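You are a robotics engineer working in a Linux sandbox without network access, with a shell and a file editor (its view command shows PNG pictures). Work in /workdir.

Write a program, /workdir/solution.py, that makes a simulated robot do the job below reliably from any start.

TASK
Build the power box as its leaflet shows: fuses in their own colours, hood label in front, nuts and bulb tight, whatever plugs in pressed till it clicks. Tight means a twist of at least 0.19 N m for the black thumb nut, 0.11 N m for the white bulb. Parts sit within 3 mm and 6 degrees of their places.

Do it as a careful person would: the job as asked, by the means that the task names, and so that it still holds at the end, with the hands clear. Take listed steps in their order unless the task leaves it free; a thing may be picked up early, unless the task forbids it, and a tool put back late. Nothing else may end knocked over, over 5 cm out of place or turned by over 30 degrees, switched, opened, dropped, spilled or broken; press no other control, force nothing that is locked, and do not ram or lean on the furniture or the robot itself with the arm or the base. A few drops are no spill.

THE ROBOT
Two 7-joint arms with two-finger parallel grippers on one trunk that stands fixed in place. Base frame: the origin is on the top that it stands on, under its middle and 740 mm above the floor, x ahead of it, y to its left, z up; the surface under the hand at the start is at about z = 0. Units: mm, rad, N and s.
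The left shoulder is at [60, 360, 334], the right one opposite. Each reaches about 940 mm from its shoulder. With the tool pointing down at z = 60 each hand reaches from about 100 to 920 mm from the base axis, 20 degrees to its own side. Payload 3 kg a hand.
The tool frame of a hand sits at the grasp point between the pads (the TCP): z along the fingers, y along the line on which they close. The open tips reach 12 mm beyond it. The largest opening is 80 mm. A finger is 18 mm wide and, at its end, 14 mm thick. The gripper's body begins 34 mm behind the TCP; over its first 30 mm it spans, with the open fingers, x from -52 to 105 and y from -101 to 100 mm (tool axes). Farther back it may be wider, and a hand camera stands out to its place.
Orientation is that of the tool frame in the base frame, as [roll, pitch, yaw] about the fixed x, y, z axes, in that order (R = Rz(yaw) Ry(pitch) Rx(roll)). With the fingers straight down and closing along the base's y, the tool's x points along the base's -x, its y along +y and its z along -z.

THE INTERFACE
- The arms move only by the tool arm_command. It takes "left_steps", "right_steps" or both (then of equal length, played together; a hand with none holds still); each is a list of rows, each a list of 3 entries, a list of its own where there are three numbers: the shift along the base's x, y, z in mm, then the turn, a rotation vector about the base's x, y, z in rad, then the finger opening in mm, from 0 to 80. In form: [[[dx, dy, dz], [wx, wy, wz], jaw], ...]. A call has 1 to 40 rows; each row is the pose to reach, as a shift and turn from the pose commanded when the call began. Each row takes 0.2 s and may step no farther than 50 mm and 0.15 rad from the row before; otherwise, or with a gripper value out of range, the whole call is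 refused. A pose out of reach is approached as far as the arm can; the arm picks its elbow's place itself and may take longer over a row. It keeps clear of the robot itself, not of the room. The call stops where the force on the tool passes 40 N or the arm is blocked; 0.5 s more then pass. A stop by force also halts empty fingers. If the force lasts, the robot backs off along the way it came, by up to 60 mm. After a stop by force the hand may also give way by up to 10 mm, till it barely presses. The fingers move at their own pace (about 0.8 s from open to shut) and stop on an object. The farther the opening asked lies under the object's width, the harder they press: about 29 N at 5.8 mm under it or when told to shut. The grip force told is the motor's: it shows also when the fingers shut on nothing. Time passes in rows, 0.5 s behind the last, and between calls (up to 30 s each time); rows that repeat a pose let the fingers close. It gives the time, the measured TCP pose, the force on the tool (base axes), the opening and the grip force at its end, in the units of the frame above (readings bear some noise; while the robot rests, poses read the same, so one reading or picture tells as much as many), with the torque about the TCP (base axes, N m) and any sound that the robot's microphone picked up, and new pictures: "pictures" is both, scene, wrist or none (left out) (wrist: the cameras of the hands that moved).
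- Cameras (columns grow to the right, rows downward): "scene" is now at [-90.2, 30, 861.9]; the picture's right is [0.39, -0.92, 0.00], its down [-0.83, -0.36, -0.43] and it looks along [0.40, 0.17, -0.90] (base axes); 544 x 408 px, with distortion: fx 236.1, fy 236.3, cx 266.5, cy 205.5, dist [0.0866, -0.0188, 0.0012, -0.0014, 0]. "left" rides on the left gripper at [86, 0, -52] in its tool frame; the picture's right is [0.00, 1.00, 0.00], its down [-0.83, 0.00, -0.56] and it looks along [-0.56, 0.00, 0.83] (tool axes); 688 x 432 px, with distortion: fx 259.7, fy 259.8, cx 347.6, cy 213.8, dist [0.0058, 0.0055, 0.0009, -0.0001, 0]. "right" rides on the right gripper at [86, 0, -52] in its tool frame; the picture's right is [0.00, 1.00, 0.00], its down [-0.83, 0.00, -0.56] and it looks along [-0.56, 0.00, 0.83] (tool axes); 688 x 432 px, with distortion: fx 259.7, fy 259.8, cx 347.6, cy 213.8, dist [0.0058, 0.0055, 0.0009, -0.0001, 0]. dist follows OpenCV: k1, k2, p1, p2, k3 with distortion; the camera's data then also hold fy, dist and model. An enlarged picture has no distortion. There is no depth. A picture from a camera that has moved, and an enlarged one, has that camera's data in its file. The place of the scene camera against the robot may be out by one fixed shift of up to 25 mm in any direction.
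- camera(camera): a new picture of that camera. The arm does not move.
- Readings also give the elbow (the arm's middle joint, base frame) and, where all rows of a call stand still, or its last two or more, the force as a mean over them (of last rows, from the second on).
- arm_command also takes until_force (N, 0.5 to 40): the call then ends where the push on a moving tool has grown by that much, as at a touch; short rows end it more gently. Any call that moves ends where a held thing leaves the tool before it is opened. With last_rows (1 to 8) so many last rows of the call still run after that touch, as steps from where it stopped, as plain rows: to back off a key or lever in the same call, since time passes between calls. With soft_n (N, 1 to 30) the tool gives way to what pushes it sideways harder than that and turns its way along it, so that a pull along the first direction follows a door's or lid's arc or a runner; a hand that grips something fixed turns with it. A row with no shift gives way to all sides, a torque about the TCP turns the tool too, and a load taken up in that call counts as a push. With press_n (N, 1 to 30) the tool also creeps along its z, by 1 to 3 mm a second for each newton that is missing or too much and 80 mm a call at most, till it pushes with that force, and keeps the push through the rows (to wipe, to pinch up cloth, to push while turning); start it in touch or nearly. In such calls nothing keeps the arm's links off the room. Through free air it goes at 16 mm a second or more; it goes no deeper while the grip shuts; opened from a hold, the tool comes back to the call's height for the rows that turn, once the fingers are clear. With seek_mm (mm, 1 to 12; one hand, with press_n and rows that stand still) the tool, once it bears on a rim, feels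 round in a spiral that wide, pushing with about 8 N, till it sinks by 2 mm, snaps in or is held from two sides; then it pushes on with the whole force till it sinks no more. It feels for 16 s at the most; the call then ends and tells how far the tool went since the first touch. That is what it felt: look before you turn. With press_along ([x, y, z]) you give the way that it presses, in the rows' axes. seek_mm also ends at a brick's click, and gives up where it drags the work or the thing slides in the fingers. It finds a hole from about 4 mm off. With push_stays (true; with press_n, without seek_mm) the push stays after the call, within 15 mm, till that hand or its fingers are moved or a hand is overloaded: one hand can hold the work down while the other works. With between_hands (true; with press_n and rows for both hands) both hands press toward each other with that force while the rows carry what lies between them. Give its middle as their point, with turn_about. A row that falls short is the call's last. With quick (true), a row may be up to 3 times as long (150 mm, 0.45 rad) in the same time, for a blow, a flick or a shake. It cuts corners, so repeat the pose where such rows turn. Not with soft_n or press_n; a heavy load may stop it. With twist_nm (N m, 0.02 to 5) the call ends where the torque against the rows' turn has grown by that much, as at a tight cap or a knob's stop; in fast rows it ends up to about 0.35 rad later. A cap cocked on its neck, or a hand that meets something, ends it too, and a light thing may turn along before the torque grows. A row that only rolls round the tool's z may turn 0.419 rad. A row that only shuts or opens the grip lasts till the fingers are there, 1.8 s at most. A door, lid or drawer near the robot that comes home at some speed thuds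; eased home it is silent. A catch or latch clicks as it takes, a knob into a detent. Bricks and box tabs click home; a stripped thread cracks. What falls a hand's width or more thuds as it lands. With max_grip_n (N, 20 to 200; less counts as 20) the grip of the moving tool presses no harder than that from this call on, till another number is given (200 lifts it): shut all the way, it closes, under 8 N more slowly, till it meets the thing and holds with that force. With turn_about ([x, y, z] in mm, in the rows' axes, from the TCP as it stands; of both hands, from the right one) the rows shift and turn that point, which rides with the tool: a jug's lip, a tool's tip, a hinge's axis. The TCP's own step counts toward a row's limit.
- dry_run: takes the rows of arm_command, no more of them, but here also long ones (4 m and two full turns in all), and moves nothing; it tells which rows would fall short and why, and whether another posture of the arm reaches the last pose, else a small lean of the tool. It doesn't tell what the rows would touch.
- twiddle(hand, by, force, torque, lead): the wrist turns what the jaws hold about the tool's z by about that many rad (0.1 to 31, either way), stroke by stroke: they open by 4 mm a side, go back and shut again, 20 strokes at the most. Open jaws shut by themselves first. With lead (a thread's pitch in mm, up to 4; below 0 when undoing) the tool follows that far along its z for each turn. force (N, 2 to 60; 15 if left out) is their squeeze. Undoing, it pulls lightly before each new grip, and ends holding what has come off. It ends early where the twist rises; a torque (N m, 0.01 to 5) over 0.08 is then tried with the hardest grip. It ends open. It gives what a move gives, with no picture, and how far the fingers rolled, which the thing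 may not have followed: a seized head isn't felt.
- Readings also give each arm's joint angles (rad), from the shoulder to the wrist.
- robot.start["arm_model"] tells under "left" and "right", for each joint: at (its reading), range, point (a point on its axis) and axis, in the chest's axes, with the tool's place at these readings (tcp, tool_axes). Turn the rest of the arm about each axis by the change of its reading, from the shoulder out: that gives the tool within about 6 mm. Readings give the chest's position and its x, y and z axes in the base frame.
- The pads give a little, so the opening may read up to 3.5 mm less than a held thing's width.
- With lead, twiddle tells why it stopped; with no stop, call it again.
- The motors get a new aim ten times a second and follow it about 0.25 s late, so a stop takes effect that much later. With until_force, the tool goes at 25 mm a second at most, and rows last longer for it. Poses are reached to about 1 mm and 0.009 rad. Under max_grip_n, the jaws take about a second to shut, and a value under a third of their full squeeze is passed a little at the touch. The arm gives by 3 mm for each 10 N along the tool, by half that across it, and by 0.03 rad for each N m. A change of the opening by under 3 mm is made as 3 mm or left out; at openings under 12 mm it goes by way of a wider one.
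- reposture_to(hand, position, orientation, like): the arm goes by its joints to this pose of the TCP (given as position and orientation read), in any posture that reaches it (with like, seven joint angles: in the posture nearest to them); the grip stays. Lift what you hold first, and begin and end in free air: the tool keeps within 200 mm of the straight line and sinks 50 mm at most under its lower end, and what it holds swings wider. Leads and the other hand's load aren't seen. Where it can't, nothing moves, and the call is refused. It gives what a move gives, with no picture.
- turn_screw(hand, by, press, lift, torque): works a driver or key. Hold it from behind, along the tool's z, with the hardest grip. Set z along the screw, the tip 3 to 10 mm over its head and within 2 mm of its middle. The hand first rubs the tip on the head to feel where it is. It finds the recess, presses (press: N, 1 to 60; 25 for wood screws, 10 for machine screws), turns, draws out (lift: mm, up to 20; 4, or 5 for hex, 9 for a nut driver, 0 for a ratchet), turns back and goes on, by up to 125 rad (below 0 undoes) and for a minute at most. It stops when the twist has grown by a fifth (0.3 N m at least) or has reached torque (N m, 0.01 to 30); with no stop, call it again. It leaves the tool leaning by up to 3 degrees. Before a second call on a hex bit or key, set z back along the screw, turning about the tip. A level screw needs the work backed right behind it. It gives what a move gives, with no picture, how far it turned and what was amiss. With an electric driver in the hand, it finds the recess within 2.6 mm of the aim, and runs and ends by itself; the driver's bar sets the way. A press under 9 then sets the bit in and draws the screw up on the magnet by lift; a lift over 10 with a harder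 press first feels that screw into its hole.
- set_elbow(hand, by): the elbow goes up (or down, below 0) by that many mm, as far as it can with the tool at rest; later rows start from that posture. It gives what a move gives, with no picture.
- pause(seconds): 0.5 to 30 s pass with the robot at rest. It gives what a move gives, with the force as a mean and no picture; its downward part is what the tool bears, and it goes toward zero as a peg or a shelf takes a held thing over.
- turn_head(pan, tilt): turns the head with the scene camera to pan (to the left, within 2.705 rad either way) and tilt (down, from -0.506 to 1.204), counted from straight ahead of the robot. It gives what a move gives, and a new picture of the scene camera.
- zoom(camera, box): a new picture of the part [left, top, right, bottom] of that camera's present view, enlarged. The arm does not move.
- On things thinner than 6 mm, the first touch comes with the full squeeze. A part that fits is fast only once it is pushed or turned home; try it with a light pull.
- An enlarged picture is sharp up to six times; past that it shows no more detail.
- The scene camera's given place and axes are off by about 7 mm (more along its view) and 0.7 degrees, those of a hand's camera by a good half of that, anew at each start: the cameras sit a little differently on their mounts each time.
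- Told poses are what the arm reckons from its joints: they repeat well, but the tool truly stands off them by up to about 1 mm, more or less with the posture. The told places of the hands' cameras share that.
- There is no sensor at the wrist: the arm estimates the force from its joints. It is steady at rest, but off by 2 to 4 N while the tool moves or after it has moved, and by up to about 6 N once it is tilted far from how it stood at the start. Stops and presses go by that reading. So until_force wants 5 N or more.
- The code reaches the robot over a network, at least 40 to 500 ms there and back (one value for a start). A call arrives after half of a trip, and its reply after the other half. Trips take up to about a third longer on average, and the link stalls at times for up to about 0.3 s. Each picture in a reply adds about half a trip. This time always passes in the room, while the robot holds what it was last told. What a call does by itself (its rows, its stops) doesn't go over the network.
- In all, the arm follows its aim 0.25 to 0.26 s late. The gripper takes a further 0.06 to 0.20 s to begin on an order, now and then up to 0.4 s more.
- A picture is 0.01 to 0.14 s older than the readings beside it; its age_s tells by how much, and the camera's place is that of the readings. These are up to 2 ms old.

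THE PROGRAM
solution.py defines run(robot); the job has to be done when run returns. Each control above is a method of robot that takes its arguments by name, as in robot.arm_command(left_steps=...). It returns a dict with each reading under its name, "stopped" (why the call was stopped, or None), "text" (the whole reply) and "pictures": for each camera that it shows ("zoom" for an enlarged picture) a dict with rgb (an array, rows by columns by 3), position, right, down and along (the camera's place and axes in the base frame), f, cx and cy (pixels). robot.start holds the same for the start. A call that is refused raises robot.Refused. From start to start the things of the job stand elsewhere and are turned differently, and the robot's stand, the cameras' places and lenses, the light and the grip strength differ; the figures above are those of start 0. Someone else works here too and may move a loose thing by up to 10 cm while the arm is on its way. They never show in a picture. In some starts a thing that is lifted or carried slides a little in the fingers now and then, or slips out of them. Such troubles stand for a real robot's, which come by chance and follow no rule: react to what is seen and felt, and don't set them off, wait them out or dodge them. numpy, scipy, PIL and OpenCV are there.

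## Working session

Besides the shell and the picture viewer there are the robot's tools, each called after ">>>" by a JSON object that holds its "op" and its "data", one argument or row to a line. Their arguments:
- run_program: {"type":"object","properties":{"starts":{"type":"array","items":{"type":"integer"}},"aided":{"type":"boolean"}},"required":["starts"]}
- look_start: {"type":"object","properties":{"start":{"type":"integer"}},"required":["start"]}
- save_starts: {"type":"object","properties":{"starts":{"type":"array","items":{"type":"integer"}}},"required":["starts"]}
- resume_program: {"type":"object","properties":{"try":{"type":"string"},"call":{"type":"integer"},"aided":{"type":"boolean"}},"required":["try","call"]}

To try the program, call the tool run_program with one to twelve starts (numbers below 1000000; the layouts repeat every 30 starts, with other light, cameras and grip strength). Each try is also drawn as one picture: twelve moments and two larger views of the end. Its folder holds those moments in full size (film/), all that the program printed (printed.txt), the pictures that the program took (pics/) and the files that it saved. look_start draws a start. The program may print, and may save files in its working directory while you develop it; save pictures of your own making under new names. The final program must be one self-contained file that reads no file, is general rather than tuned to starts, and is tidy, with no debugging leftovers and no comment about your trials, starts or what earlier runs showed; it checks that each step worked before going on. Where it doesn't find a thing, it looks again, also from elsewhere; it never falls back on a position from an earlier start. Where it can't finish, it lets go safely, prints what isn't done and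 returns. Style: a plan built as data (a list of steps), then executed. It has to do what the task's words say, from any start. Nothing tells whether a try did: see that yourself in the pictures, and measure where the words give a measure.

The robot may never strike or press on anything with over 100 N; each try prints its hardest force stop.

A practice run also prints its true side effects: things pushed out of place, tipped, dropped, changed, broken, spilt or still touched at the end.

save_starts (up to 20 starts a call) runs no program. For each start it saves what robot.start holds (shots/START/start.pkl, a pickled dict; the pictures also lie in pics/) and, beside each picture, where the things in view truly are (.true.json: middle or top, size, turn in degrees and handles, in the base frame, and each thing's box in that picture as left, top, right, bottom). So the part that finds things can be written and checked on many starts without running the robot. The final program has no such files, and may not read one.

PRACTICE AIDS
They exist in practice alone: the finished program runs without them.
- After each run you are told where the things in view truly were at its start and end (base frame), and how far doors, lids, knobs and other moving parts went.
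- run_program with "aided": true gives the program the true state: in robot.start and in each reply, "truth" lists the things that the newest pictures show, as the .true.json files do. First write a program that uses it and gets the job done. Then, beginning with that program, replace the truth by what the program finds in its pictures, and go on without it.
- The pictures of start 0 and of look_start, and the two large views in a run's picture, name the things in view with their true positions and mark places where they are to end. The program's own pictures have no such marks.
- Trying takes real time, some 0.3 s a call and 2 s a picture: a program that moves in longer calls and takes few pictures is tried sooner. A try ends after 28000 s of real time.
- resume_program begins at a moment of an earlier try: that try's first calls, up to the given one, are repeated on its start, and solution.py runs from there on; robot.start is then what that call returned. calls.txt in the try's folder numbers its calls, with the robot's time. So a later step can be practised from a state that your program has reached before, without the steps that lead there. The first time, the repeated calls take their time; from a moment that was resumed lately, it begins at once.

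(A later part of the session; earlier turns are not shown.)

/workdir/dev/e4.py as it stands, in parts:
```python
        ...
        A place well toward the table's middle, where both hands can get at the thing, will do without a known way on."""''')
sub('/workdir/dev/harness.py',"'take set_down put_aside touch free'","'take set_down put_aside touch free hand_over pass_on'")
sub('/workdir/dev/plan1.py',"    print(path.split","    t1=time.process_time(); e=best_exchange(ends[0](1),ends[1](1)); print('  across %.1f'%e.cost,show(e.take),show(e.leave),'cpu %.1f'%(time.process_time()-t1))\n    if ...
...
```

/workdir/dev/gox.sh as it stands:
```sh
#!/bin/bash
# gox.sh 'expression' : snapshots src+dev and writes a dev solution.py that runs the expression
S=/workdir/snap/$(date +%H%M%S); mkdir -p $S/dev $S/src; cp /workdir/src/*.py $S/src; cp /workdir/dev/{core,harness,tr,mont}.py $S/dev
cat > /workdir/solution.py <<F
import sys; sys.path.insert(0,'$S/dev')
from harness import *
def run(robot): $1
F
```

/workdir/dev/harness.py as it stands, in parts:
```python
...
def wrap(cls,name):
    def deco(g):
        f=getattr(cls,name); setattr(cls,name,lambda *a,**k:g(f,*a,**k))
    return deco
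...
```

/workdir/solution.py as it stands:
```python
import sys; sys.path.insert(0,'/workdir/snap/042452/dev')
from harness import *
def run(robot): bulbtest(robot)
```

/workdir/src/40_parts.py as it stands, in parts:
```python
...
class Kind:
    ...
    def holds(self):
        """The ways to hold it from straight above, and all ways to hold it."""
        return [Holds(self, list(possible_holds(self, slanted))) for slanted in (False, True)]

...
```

>>> {"op": "run_program", "data": {
  "starts": [53,139,25,21,141,22,80,59,26,207]
}}

```text
start 53: the program crashed; ended at 0 s after 0 calls; force stops 0; side effects: none; picture: runs/069_start53/film.png
truly, at the start (base frame, mm): power box chassis middle [290.0, 148.0, 51.0], turned -94.0 degrees; large blue cell middle [269.0, -367.0, 34.0], turned 175.0 degrees; large blue cell middle [377.0, -47.0, 34.0], turned -63.0 degrees; large blue cell middle [352.0, -339.0, 34.0], turned -116.0 degrees; large blue cell middle [151.0, -246.0, 34.0], turned 133.0 degrees; large blue cell middle [175.0, -67.0, 34.0], turned 56.0 degrees; large blue cell middle [492.0, -336.0, 34.0], turned 168.0 degrees; contact plate middle [478.0, 266.0, 9.0], turned -97.0 degrees; red fuse middle [447.0, 53.0, 15.0], turned 42.0 degrees; blue fuse middle [460.0, -162.0, 26.0], turned 177.0 degrees; yellow relay middle [156.0, -177.0, 20.0], turned -18.0 degrees; charger board middle [477.0, -199.0, 34.0], turned -93.0 degrees; black thumb nut middle [414.0, 135.0, 8.0], turned -114.0 degrees; black thumb nut middle [412.0, 74.0, 8.0], turned 72.0 degrees; orange hood middle [291.0, 569.0, 68.0], turned -62.0 degrees; red isolator plug middle [475.0, -250.0, 27.0], turned -93.0 degrees
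truly, at the end (base frame, mm): power box chassis middle [290.0, 148.0, 51.0], turned -94.0 degrees; large blue cell middle [269.0, -367.0, 34.0], turned 175.0 degrees; large blue cell middle [377.0, -47.0, 34.0], turned -63.0 degrees; large blue cell middle [352.0, -339.0, 34.0], turned -116.0 degrees; large blue cell middle [151.0, -246.0, 34.0], turned 133.0 degrees; large blue cell middle [175.0, -67.0, 34.0], turned 56.0 degrees; large blue cell middle [492.0, -336.0, 34.0], turned 168.0 degrees; contact plate middle [478.0, 266.0, 9.0], turned -97.0 degrees; red fuse middle [447.0, 53.0, 15.0], turned 42.0 degrees; blue fuse middle [460.0, -162.0, 26.0], turned 177.0 degrees; yellow relay middle [156.0, -177.0, 20.0], turned -18.0 degrees; charger board middle [477.0, -199.0, 34.0], turned -93.0 degrees; black thumb nut middle [414.0, 135.0, 8.0], turned -114.0 degrees; black thumb nut middle [412.0, 74.0, 8.0], turned 72.0 degrees; orange hood middle [291.0, 569.0, 68.0], turned -62.0 degrees; red isolator plug middle [475.0, -250.0, 27.0], turned -93.0 degrees
Traceback (most recent call last):
  File "solution.py", line 2, in <module>
    from harness import *
  File "/workdir/snap/042452/dev/harness.py", line 65, in <module>
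    @wrap(Handler,'comes_along')
     ~~~~^^^^^^^^^^^^^^^^^^^^^^^
  File "/workdir/snap/042452/dev/harness.py", line 53, in deco
    f=getattr(cls,name); setattr(cls,name,lambda *a,**k:g(f,*a,**k))
AttributeError: type object 'Handler' has no attribute 'comes_along'

start 139: the program crashed; ended at 0 s after 0 calls; force stops 0; side effects: none; picture: runs/069_start139/film.png
truly, at the start (base frame, mm): power box chassis middle [301.0, 239.0, 51.0], turned -85.0 degrees; large blue cell middle [170.0, 176.0, 34.0], turned -81.0 degrees; large blue cell middle [320.0, -58.0, 34.0], turned 60.0 degrees; large blue cell middle [108.0, 25.0, 34.0], turned 171.0 degrees; large blue cell middle [406.0, -274.0, 34.0], turned -169.0 degrees; large blue cell middle [609.0, -104.0, 34.0], turned -69.0 degrees; large blue cell middle [263.0, -284.0, 34.0], turned 92.0 degrees; contact plate middle [463.0, 360.0, 9.0], turned -91.0 degrees; red fuse middle [464.0, 74.0, 25.0], turned -90.0 degrees; blue fuse middle [465.0, -46.0, 25.0], turned 77.0 degrees; yellow relay middle [389.0, -194.0, 20.0], turned 71.0 degrees; charger board middle [463.0, -95.0, 34.0], turned -90.0 degrees; black thumb nut middle [456.0, 212.0, 8.0], turned -38.0 degrees; black thumb nut middle [427.0, 142.0, 8.0], turned -71.0 degrees; orange hood middle [276.0, 610.0, 68.0], turned 164.0 degrees; red isolator plug middle [462.0, -146.0, 27.0], turned -90.0 degrees
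truly, at the end (base frame, mm): power box chassis middle [301.0, 239.0, 51.0], turned -85.0 degrees; large blue cell middle [170.0, 176.0, 34.0], turned -81.0 degrees; large blue cell middle [320.0, -58.0, 34.0], turned 60.0 degrees; large blue cell middle [108.0, 25.0, 34.0], turned 171.0 degrees; large blue cell middle [406.0, -274.0, 34.0], turned -169.0 degrees; large blue cell middle [609.0, -104.0, 34.0], turned -69.0 degrees; large blue cell middle [263.0, -284.0, 34.0], turned 92.0 degrees; contact plate middle [463.0, 360.0, 9.0], turned -91.0 degrees; red fuse middle [464.0, 74.0, 25.0], turned -90.0 degrees; blue fuse middle [465.0, -46.0, 25.0], turned 77.0 degrees; yellow relay middle [389.0, -194.0, 20.0], turned 71.0 degrees; charger board middle [463.0, -95.0, 34.0], turned -90.0 degrees; black thumb nut middle [456.0, 212.0, 8.0], turned -38.0 degrees; black thumb nut middle [427.0, 142.0, 8.0], turned -71.0 degrees; orange hood middle [276.0, 610.0, 68.0], turned 164.0 degrees; red isolator plug middle [462.0, -146.0, 27.0], turned -90.0 degrees
Traceback (most recent call last):
  File "solution.py", line 2, in <module>
    from harness import *
  File "/workdir/snap/042452/dev/harness.py", line 65, in <module>
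    @wrap(Handler,'comes_along')
     ~~~~^^^^^^^^^^^^^^^^^^^^^^^
  File "/workdir/snap/042452/dev/harness.py", line 53, in deco
    f=getattr(cls,name); setattr(cls,name,lambda *a,**k:g(f,*a,**k))
AttributeError: type object 'Handler' has no attribute 'comes_along'

start 25: the program crashed; ended at 0 s after 0 calls; force stops 0; side effects: none; picture: runs/069_start25/film.png
truly, at the start (base frame, mm): power box chassis middle [298.0, -39.0, 51.0], turned -90.0 degrees; large blue cell middle [176.0, 35.0, 34.0], turned -36.0 degrees; large blue cell middle [664.0, -313.0, 34.0], turned 177.0 degrees; large blue cell middle [411.0, -583.0, 34.0], turned 106.0 degrees; large blue cell middle [320.0, -595.0, 34.0], turned 109.0 degrees; large blue cell middle [317.0, -346.0, 34.0], turned -111.0 degrees; large blue cell middle [232.0, -566.0, 34.0], turned 77.0 degrees; contact plate middle [441.0, 51.0, 9.0], turned -84.0 degrees; red fuse middle [462.0, -205.0, 25.0], turned -90.0 degrees; blue fuse middle [462.0, -265.0, 25.0], turned -90.0 degrees; yellow relay middle [579.0, -473.0, 20.0], turned 87.0 degrees; charger board middle [461.0, -374.0, 34.0], turned -90.0 degrees; black thumb nut middle [464.0, -73.0, 8.0], turned -117.0 degrees; black thumb nut middle [411.0, -99.0, 8.0], turned 34.0 degrees; orange hood middle [345.0, 331.0, 68.0], turned -96.0 degrees; red isolator plug middle [461.0, -425.0, 27.0], turned -90.0 degrees
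truly, at the end (base frame, mm): power box chassis middle [298.0, -39.0, 51.0], turned -90.0 degrees; large blue cell middle [176.0, 35.0, 34.0], turned -36.0 degrees; large blue cell middle [664.0, -313.0, 34.0], turned 177.0 degrees; large blue cell middle [411.0, -583.0, 34.0], turned 106.0 degrees; large blue cell middle [320.0, -595.0, 34.0], turned 109.0 degrees; large blue cell middle [317.0, -346.0, 34.0], turned -111.0 degrees; large blue cell middle [232.0, -566.0, 34.0], turned 77.0 degrees; contact plate middle [441.0, 51.0, 9.0], turned -84.0 degrees; red fuse middle [462.0, -205.0, 25.0], turned -90.0 degrees; blue fuse middle [462.0, -265.0, 25.0], turned -90.0 degrees; yellow relay middle [579.0, -473.0, 20.0], turned 87.0 degrees; charger board middle [461.0, -374.0, 34.0], turned -90.0 degrees; black thumb nut middle [464.0, -73.0, 8.0], turned -117.0 degrees; black thumb nut middle [411.0, -99.0, 8.0], turned 34.0 degrees; orange hood middle [345.0, 331.0, 68.0], turned -96.0 degrees; red isolator plug middle [461.0, -425.0, 27.0], turned -90.0 degrees
Traceback (most recent call last):
  File "solution.py", line 2, in <module>
    from harness import *
  File "/workdir/snap/042452/dev/harness.py", line 65, in <module>
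    @wrap(Handler,'comes_along')
     ~~~~^^^^^^^^^^^^^^^^^^^^^^^
  File "/workdir/snap/042452/dev/harness.py", line 53, in deco
    f=getattr(cls,name); setattr(cls,name,lambda *a,**k:g(f,*a,**k))
AttributeError: type object 'Handler' has no attribute 'comes_along'

start 21: the program crashed; ended at 0 s after 0 calls; force stops 0; side effects: none; picture: runs/069_start21/film.png
truly, at the start (base frame, mm): power box chassis middle [218.0, 111.0, 51.0], turned 176.0 degrees; large blue cell middle [237.0, -209.0, 34.0], turned -71.0 degrees; large blue cell middle [558.0, -294.0, 34.0], turned -50.0 degrees; large blue cell middle [539.0, -357.0, 34.0], turned -30.0 degrees; large blue cell middle [308.0, -87.0, 34.0], turned -39.0 degrees; large blue cell middle [240.0, -50.0, 34.0], turned -10.0 degrees; large blue cell middle [310.0, -248.0, 34.0], turned 2.0 degrees; contact plate middle [460.0, 205.0, 9.0], turned -73.0 degrees; red fuse middle [333.0, -200.0, 5.0], turned -12.0 degrees; blue fuse middle [434.0, -197.0, 25.0], turned -92.0 degrees; yellow relay middle [188.0, -98.0, 20.0], turned -83.0 degrees; charger board middle [430.0, -305.0, 34.0], turned -92.0 degrees; black thumb nut middle [481.0, -10.0, 8.0], turned -99.0 degrees; black thumb nut middle [428.0, 60.0, 8.0], turned -102.0 degrees; orange hood middle [364.0, 477.0, 68.0], turned -60.0 degrees; red isolator plug middle [407.0, -457.0, 21.0], turned 58.0 degrees
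truly, at the end (base frame, mm): power box chassis middle [218.0, 111.0, 51.0], turned 176.0 degrees; large blue cell middle [237.0, -209.0, 34.0], turned -71.0 degrees; large blue cell middle [558.0, -294.0, 34.0], turned -50.0 degrees; large blue cell middle [539.0, -357.0, 34.0], turned -30.0 degrees; large blue cell middle [308.0, -87.0, 34.0], turned -39.0 degrees; large blue cell middle [240.0, -50.0, 34.0], turned -10.0 degrees; large blue cell middle [310.0, -248.0, 34.0], turned 2.0 degrees; contact plate middle [460.0, 205.0, 9.0], turned -73.0 degrees; red fuse middle [333.0, -200.0, 5.0], turned -12.0 degrees; blue fuse middle [434.0, -197.0, 25.0], turned -92.0 degrees; yellow relay middle [188.0, -98.0, 20.0], turned -83.0 degrees; charger board middle [430.0, -305.0, 34.0], turned -92.0 degrees; black thumb nut middle [481.0, -10.0, 8.0], turned -99.0 degrees; black thumb nut middle [428.0, 60.0, 8.0], turned -102.0 degrees; orange hood middle [364.0, 477.0, 68.0], turned -60.0 degrees; red isolator plug middle [407.0, -457.0, 21.0], turned 58.0 degrees
Traceback (most recent call last):
  File "solution.py", line 2, in <module>
    from harness import *
  File "/workdir/snap/042452/dev/harness.py", line 65, in <module>
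    @wrap(Handler,'comes_along')
     ~~~~^^^^^^^^^^^^^^^^^^^^^^^
  File "/workdir/snap/042452/dev/harness.py", line 53, in deco
    f=getattr(cls,name); setattr(cls,name,lambda *a,**k:g(f,*a,**k))
AttributeError: type object 'Handler' has no attribute 'comes_along'

start 141: the program crashed; ended at 0 s after 0 calls; force stops 0; side effects: none; picture: runs/069_start141/film.png
truly, at the start (base frame, mm): power box chassis middle [218.0, 111.0, 51.0], turned 176.0 degrees; large blue cell middle [237.0, -209.0, 34.0], turned -71.0 degrees; large blue cell middle [558.0, -294.0, 34.0], turned -50.0 degrees; large blue cell middle [539.0, -357.0, 34.0], turned -30.0 degrees; large blue cell middle [308.0, -87.0, 34.0], turned -39.0 degrees; large blue cell middle [240.0, -50.0, 34.0], turned -10.0 degrees; large blue cell middle [310.0, -248.0, 34.0], turned 2.0 degrees; contact plate middle [460.0, 205.0, 9.0], turned -73.0 degrees; red fuse middle [333.0, -200.0, 5.0], turned -12.0 degrees; blue fuse middle [434.0, -197.0, 25.0], turned -92.0 degrees; yellow relay middle [188.0, -98.0, 20.0], turned -83.0 degrees; charger board middle [430.0, -305.0, 34.0], turned -92.0 degrees; black thumb nut middle [481.0, -10.0, 8.0], turned -99.0 degrees; black thumb nut middle [428.0, 60.0, 8.0], turned -102.0 degrees; orange hood middle [364.0, 477.0, 68.0], turned -60.0 degrees; red isolator plug middle [407.0, -457.0, 21.0], turned 58.0 degrees
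truly, at the end (base frame, mm): power box chassis middle [218.0, 111.0, 51.0], turned 176.0 degrees; large blue cell middle [237.0, -209.0, 34.0], turned -71.0 degrees; large blue cell middle [558.0, -294.0, 34.0], turned -50.0 degrees; large blue cell middle [539.0, -357.0, 34.0], turned -30.0 degrees; large blue cell middle [308.0, -87.0, 34.0], turned -39.0 degrees; large blue cell middle [240.0, -50.0, 34.0], turned -10.0 degrees; large blue cell middle [310.0, -248.0, 34.0], turned 2.0 degrees; contact plate middle [460.0, 205.0, 9.0], turned -73.0 degrees; red fuse middle [333.0, -200.0, 5.0], turned -12.0 degrees; blue fuse middle [434.0, -197.0, 25.0], turned -92.0 degrees; yellow relay middle [188.0, -98.0, 20.0], turned -83.0 degrees; charger board middle [430.0, -305.0, 34.0], turned -92.0 degrees; black thumb nut middle [481.0, -10.0, 8.0], turned -99.0 degrees; black thumb nut middle [428.0, 60.0, 8.0], turned -102.0 degrees; orange hood middle [364.0, 477.0, 68.0], turned -60.0 degrees; red isolator plug middle [407.0, -457.0, 21.0], turned 58.0 degrees
Traceback (most recent call last):
  File "solution.py", line 2, in <module>
    from harness import *
  File "/workdir/snap/042452/dev/harness.py", line 65, in <module>
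    @wrap(Handler,'comes_along')
     ~~~~^^^^^^^^^^^^^^^^^^^^^^^
  File "/workdir/snap/042452/dev/harness.py", line 53, in deco
    f=getattr(cls,name); setattr(cls,name,lambda *a,**k:g(f,*a,**k))
AttributeError: type object 'Handler' has no attribute 'comes_along'

start 22: the program crashed; ended at 0 s after 0 calls; force stops 0; side effects: none; picture: runs/069_start22/film.png
truly, at the start (base frame, mm): power box chassis middle [261.0, 180.0, 51.0], turned -100.0 degrees; large blue cell middle [622.0, -210.0, 34.0], turned -10.0 degrees; large blue cell middle [173.0, -104.0, 34.0], turned -24.0 degrees; large blue cell middle [179.0, -44.0, 34.0], turned 152.0 degrees; large blue cell middle [266.0, -86.0, 34.0], turned -30.0 degrees; large blue cell middle [327.0, -18.0, 34.0], turned 168.0 degrees; large blue cell middle [358.0, -127.0, 34.0], turned -146.0 degrees; contact plate middle [442.0, 233.0, 9.0], turned -113.0 degrees; red fuse middle [445.0, -70.0, 25.0], turned -90.0 degrees; blue fuse middle [445.0, -130.0, 25.0], turned -90.0 degrees; yellow relay middle [268.0, -228.0, 20.0], turned 75.0 degrees; charger board middle [445.0, -239.0, 34.0], turned -90.0 degrees; black thumb nut middle [410.0, 95.0, 8.0], turned 173.0 degrees; black thumb nut middle [495.0, 68.0, 8.0], turned -56.0 degrees; orange hood middle [286.0, 520.0, 68.0], turned 137.0 degrees; red isolator plug middle [553.0, -227.0, 21.0], turned -172.0 degrees
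truly, at the end (base frame, mm): power box chassis middle [261.0, 180.0, 51.0], turned -100.0 degrees; large blue cell middle [622.0, -210.0, 34.0], turned -10.0 degrees; large blue cell middle [173.0, -104.0, 34.0], turned -24.0 degrees; large blue cell middle [179.0, -44.0, 34.0], turned 152.0 degrees; large blue cell middle [266.0, -86.0, 34.0], turned -30.0 degrees; large blue cell middle [327.0, -18.0, 34.0], turned 168.0 degrees; large blue cell middle [358.0, -127.0, 34.0], turned -146.0 degrees; contact plate middle [442.0, 233.0, 9.0], turned -113.0 degrees; red fuse middle [445.0, -70.0, 25.0], turned -90.0 degrees; blue fuse middle [445.0, -130.0, 25.0], turned -90.0 degrees; yellow relay middle [268.0, -228.0, 20.0], turned 75.0 degrees; charger board middle [445.0, -239.0, 34.0], turned -90.0 degrees; black thumb nut middle [410.0, 95.0, 8.0], turned 173.0 degrees; black thumb nut middle [495.0, 68.0, 8.0], turned -56.0 degrees; orange hood middle [286.0, 520.0, 68.0], turned 137.0 degrees; red isolator plug middle [553.0, -227.0, 21.0], turned -172.0 degrees
Traceback (most recent call last):
  File "solution.py", line 2, in <module>
    from harness import *
  File "/workdir/snap/042452/dev/harness.py", line 65, in <module>
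    @wrap(Handler,'comes_along')
     ~~~~^^^^^^^^^^^^^^^^^^^^^^^
  File "/workdir/snap/042452/dev/harness.py", line 53, in deco
    f=getattr(cls,name); setattr(cls,name,lambda *a,**k:g(f,*a,**k))
AttributeError: type object 'Handler' has no attribute 'comes_along'

start 80: the program crashed; ended at 0 s after 0 calls; force stops 0; side effects: none; picture: runs/069_start80/film.png
truly, at the start (base frame, mm): power box chassis middle [258.0, 131.0, 51.0], turned -77.0 degrees; large blue cell middle [161.0, -142.0, 34.0], turned 136.0 degrees; large blue cell middle [344.0, -189.0, 34.0], turned -87.0 degrees; large blue cell middle [97.0, 46.0, 34.0], turned 79.0 degrees; large blue cell middle [328.0, -64.0, 34.0], turned -88.0 degrees; large blue cell middle [544.0, -187.0, 34.0], turned 22.0 degrees; large blue cell middle [272.0, -175.0, 34.0], turned -74.0 degrees; contact plate middle [427.0, 239.0, 9.0], turned -94.0 degrees; red fuse middle [445.0, -20.0, 25.0], turned -90.0 degrees; blue fuse middle [445.0, -80.0, 25.0], turned -90.0 degrees; yellow relay middle [516.0, 28.0, 20.0], turned 106.0 degrees; charger board middle [445.0, -189.0, 34.0], turned -90.0 degrees; black thumb nut middle [399.0, 74.0, 8.0], turned -107.0 degrees; black thumb nut middle [443.0, 70.0, 8.0], turned 0.0 degrees; orange hood middle [314.0, 535.0, 68.0], turned 52.0 degrees; red isolator plug middle [462.0, -306.0, 21.0], turned -105.0 degrees
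truly, at the end (base frame, mm): power box chassis middle [258.0, 131.0, 51.0], turned -77.0 degrees; large blue cell middle [161.0, -142.0, 34.0], turned 136.0 degrees; large blue cell middle [344.0, -189.0, 34.0], turned -87.0 degrees; large blue cell middle [97.0, 46.0, 34.0], turned 79.0 degrees; large blue cell middle [328.0, -64.0, 34.0], turned -88.0 degrees; large blue cell middle [544.0, -187.0, 34.0], turned 22.0 degrees; large blue cell middle [272.0, -175.0, 34.0], turned -74.0 degrees; contact plate middle [427.0, 239.0, 9.0], turned -94.0 degrees; red fuse middle [445.0, -20.0, 25.0], turned -90.0 degrees; blue fuse middle [445.0, -80.0, 25.0], turned -90.0 degrees; yellow relay middle [516.0, 28.0, 20.0], turned 106.0 degrees; charger board middle [445.0, -189.0, 34.0], turned -90.0 degrees; black thumb nut middle [399.0, 74.0, 8.0], turned -107.0 degrees; black thumb nut middle [443.0, 70.0, 8.0], turned 0.0 degrees; orange hood middle [314.0, 535.0, 68.0], turned 52.0 degrees; red isolator plug middle [462.0, -306.0, 21.0], turned -105.0 degrees
Traceback (most recent call last):
  File "solution.py", line 2, in <module>
    from harness import *
  File "/workdir/snap/042452/dev/harness.py", line 65, in <module>
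    @wrap(Handler,'comes_along')
     ~~~~^^^^^^^^^^^^^^^^^^^^^^^
  File "/workdir/snap/042452/dev/harness.py", line 53, in deco
    f=getattr(cls,name); setattr(cls,name,lambda *a,**k:g(f,*a,**k))
AttributeError: type object 'Handler' has no attribute 'comes_along'

start 59: the program crashed; ended at 0 s after 0 calls; force stops 0; side effects: none; picture: runs/069_start59/film.png
truly, at the start (base frame, mm): power box chassis middle [309.0, 243.0, 51.0], turned -90.0 degrees; large blue cell middle [173.0, 78.0, 34.0], turned -117.0 degrees; large blue cell middle [590.0, -56.0, 34.0], turned 10.0 degrees; large blue cell middle [88.0, -8.0, 34.0], turned 79.0 degrees; large blue cell middle [559.0, 16.0, 34.0], turned -40.0 degrees; large blue cell middle [594.0, -140.0, 34.0], turned 55.0 degrees; large blue cell middle [502.0, -229.0, 34.0], turned 113.0 degrees; contact plate middle [451.0, 390.0, 9.0], turned -92.0 degrees; red fuse middle [443.0, 84.0, 25.0], turned -89.0 degrees; blue fuse middle [444.0, 24.0, 25.0], turned -89.0 degrees; yellow relay middle [483.0, 270.0, 20.0], turned -122.0 degrees; charger board middle [445.0, -85.0, 34.0], turned -89.0 degrees; black thumb nut middle [417.0, 240.0, 8.0], turned -83.0 degrees; black thumb nut middle [496.0, 215.0, 8.0], turned -81.0 degrees; orange hood middle [471.0, 648.0, 68.0], turned -153.0 degrees; red isolator plug middle [446.0, -136.0, 27.0], turned -89.0 degrees
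truly, at the end (base frame, mm): power box chassis middle [309.0, 243.0, 51.0], turned -90.0 degrees; large blue cell middle [173.0, 78.0, 34.0], turned -117.0 degrees; large blue cell middle [590.0, -56.0, 34.0], turned 10.0 degrees; large blue cell middle [88.0, -8.0, 34.0], turned 79.0 degrees; large blue cell middle [559.0, 16.0, 34.0], turned -40.0 degrees; large blue cell middle [594.0, -140.0, 34.0], turned 55.0 degrees; large blue cell middle [502.0, -229.0, 34.0], turned 113.0 degrees; contact plate middle [451.0, 390.0, 9.0], turned -92.0 degrees; red fuse middle [443.0, 84.0, 25.0], turned -89.0 degrees; blue fuse middle [444.0, 24.0, 25.0], turned -89.0 degrees; yellow relay middle [483.0, 270.0, 20.0], turned -122.0 degrees; charger board middle [445.0, -85.0, 34.0], turned -89.0 degrees; black thumb nut middle [417.0, 240.0, 8.0], turned -83.0 degrees; black thumb nut middle [496.0, 215.0, 8.0], turned -81.0 degrees; orange hood middle [471.0, 648.0, 68.0], turned -153.0 degrees; red isolator plug middle [446.0, -136.0, 27.0], turned -89.0 degrees
Traceback (most recent call last):
  File "solution.py", line 2, in <module>
    from harness import *
  File "/workdir/snap/042452/dev/harness.py", line 65, in <module>
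    @wrap(Handler,'comes_along')
     ~~~~^^^^^^^^^^^^^^^^^^^^^^^
  File "/workdir/snap/042452/dev/harness.py", line 53, in deco
    f=getattr(cls,name); setattr(cls,name,lambda *a,**k:g(f,*a,**k))
AttributeError: type object 'Handler' has no attribute 'comes_along'

start 26: the program crashed; ended at 0 s after 0 calls; force stops 0; side effects: none; picture: runs/069_start26/film.png
truly, at the start (base frame, mm): power box chassis middle [227.0, 138.0, 51.0], turned 62.0 degrees; large blue cell middle [187.0, -141.0, 34.0], turned 83.0 degrees; large blue cell middle [330.0, -382.0, 34.0], turned -120.0 degrees; large blue cell middle [198.0, -216.0, 34.0], turned -146.0 degrees; large blue cell middle [610.0, -100.0, 34.0], turned 54.0 degrees; large blue cell middle [238.0, -83.0, 34.0], turned -82.0 degrees; large blue cell middle [258.0, -344.0, 34.0], turned -72.0 degrees; contact plate middle [467.0, 381.0, 9.0], turned 71.0 degrees; red fuse middle [454.0, -21.0, 25.0], turned -90.0 degrees; blue fuse middle [454.0, -81.0, 25.0], turned -90.0 degrees; yellow relay middle [407.0, 209.0, 20.0], turned 37.0 degrees; charger board middle [454.0, -190.0, 34.0], turned -90.0 degrees; black thumb nut middle [456.0, 147.0, 8.0], turned 85.0 degrees; black thumb nut middle [393.0, 111.0, 8.0], turned -71.0 degrees; orange hood middle [277.0, 479.0, 68.0], turned -80.0 degrees; red isolator plug middle [531.0, -312.0, 21.0], turned 138.0 degrees
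truly, at the end (base frame, mm): power box chassis middle [227.0, 138.0, 51.0], turned 62.0 degrees; large blue cell middle [187.0, -141.0, 34.0], turned 83.0 degrees; large blue cell middle [330.0, -382.0, 34.0], turned -120.0 degrees; large blue cell middle [198.0, -216.0, 34.0], turned -146.0 degrees; large blue cell middle [610.0, -100.0, 34.0], turned 54.0 degrees; large blue cell middle [238.0, -83.0, 34.0], turned -82.0 degrees; large blue cell middle [258.0, -344.0, 34.0], turned -72.0 degrees; contact plate middle [467.0, 381.0, 9.0], turned 71.0 degrees; red fuse middle [454.0, -21.0, 25.0], turned -90.0 degrees; blue fuse middle [454.0, -81.0, 25.0], turned -90.0 degrees; yellow relay middle [407.0, 209.0, 20.0], turned 37.0 degrees; charger board middle [454.0, -190.0, 34.0], turned -90.0 degrees; black thumb nut middle [456.0, 147.0, 8.0], turned 85.0 degrees; black thumb nut middle [393.0, 111.0, 8.0], turned -71.0 degrees; orange hood middle [277.0, 479.0, 68.0], turned -80.0 degrees; red isolator plug middle [531.0, -312.0, 21.0], turned 138.0 degrees
Traceback (most recent call last):
  File "solution.py", line 2, in <module>
    from harness import *
  File "/workdir/snap/042452/dev/harness.py", line 65, in <module>
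    @wrap(Handler,'comes_along')
     ~~~~^^^^^^^^^^^^^^^^^^^^^^^
  File "/workdir/snap/042452/dev/harness.py", line 53, in deco
    f=getattr(cls,name); setattr(cls,name,lambda *a,**k:g(f,*a,**k))
AttributeError: type object 'Handler' has no attribute 'comes_along'

start 207: the program crashed; ended at 0 s after 0 calls; force stops 0; side effects: none; picture: runs/069_start207/film.png
truly, at the start (base frame, mm): power box chassis middle [264.0, 253.0, 51.0], turned -87.0 degrees; large blue cell middle [105.0, -116.0, 34.0], turned -120.0 degrees; large blue cell middle [89.0, 183.0, 34.0], turned -90.0 degrees; large blue cell middle [245.0, -148.0, 34.0], turned -80.0 degrees; large blue cell middle [192.0, -63.0, 34.0], turned -16.0 degrees; large blue cell middle [520.0, -106.0, 34.0], turned -70.0 degrees; large blue cell middle [540.0, -195.0, 34.0], turned -117.0 degrees; contact plate middle [414.0, 343.0, 9.0], turned -97.0 degrees; red fuse middle [395.0, 30.0, 25.0], turned -90.0 degrees; blue fuse middle [395.0, -30.0, 25.0], turned -90.0 degrees; yellow relay middle [41.0, 94.0, 20.0], turned -53.0 degrees; charger board middle [395.0, -139.0, 34.0], turned -90.0 degrees; black thumb nut middle [440.0, 130.0, 8.0], turned -131.0 degrees; black thumb nut middle [327.0, 30.0, 8.0], turned -119.0 degrees; orange hood middle [269.0, 594.0, 68.0], turned 92.0 degrees; red isolator plug middle [468.0, -192.0, 21.0], turned -170.0 degrees
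truly, at the end (base frame, mm): power box chassis middle [264.0, 253.0, 51.0], turned -87.0 degrees; large blue cell middle [105.0, -116.0, 34.0], turned -120.0 degrees; large blue cell middle [89.0, 183.0, 34.0], turned -90.0 degrees; large blue cell middle [245.0, -148.0, 34.0], turned -80.0 degrees; large blue cell middle [192.0, -63.0, 34.0], turned -16.0 degrees; large blue cell middle [520.0, -106.0, 34.0], turned -70.0 degrees; large blue cell middle [540.0, -195.0, 34.0], turned -117.0 degrees; contact plate middle [414.0, 343.0, 9.0], turned -97.0 degrees; red fuse middle [395.0, 30.0, 25.0], turned -90.0 degrees; blue fuse middle [395.0, -30.0, 25.0], turned -90.0 degrees; yellow relay middle [41.0, 94.0, 20.0], turned -53.0 degrees; charger board middle [395.0, -139.0, 34.0], turned -90.0 degrees; black thumb nut middle [440.0, 130.0, 8.0], turned -131.0 degrees; black thumb nut middle [327.0, 30.0, 8.0], turned -119.0 degrees; orange hood middle [269.0, 594.0, 68.0], turned 92.0 degrees; red isolator plug middle [468.0, -192.0, 21.0], turned -170.0 degrees
Traceback (most recent call last):
  File "solution.py", line 2, in <module>
    from harness import *
  File "/workdir/snap/042452/dev/harness.py", line 65, in <module>
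    @wrap(Handler,'comes_along')
     ~~~~^^^^^^^^^^^^^^^^^^^^^^^
  File "/workdir/snap/042452/dev/harness.py", line 53, in deco
    f=getattr(cls,name); setattr(cls,name,lambda *a,**k:g(f,*a,**k))
AttributeError: type object 'Handler' has no attribute 'comes_along'
```

```bash
cd /workdir; sed -i "s/@wrap(Handler,'comes_along')/@wrap(Handler,'has_come_along')/" dev/harness.py; sed -n '65,73p' dev/harness.py | cut -c1-260; python - <<'E'
import re
s=open('/workdir/dev/harness.py').read()
a=s.index("@wrap(Handler,'has_come_along')"); b=s.index("@wrap",a+5)
open('/workdir/dev/harness.py','w').write(s[:a]+s[b:])
E
dev/gox.sh "bulbtest(robot)"; python -c "
import runpy; g=runpy.run_path('solution.py'); print('import ok', len(g['BULB'].holds[1].price))"
```

```text
@wrap(Handler,'has_come_along')
def _(f,b,arm,h,*a):
    fits=[]
    def fe(*a): fits.append(_fe(*a)); G['v']=a[0][0][1]; return fits[-1]
    core.fit_edges=fe
    try: r=f(b,arm,h,*a)
    finally: core.fit_edges=_fe
    log('   along',h.kind.name,r,*['%.2f n%d'%(x.support,x.shown) for x in fits]); snap(G['v'],[(h.kind.shape,fits[int(r)].frame)],'along'); return r
@wrap(Lookout,'fit')
import ok 158
```

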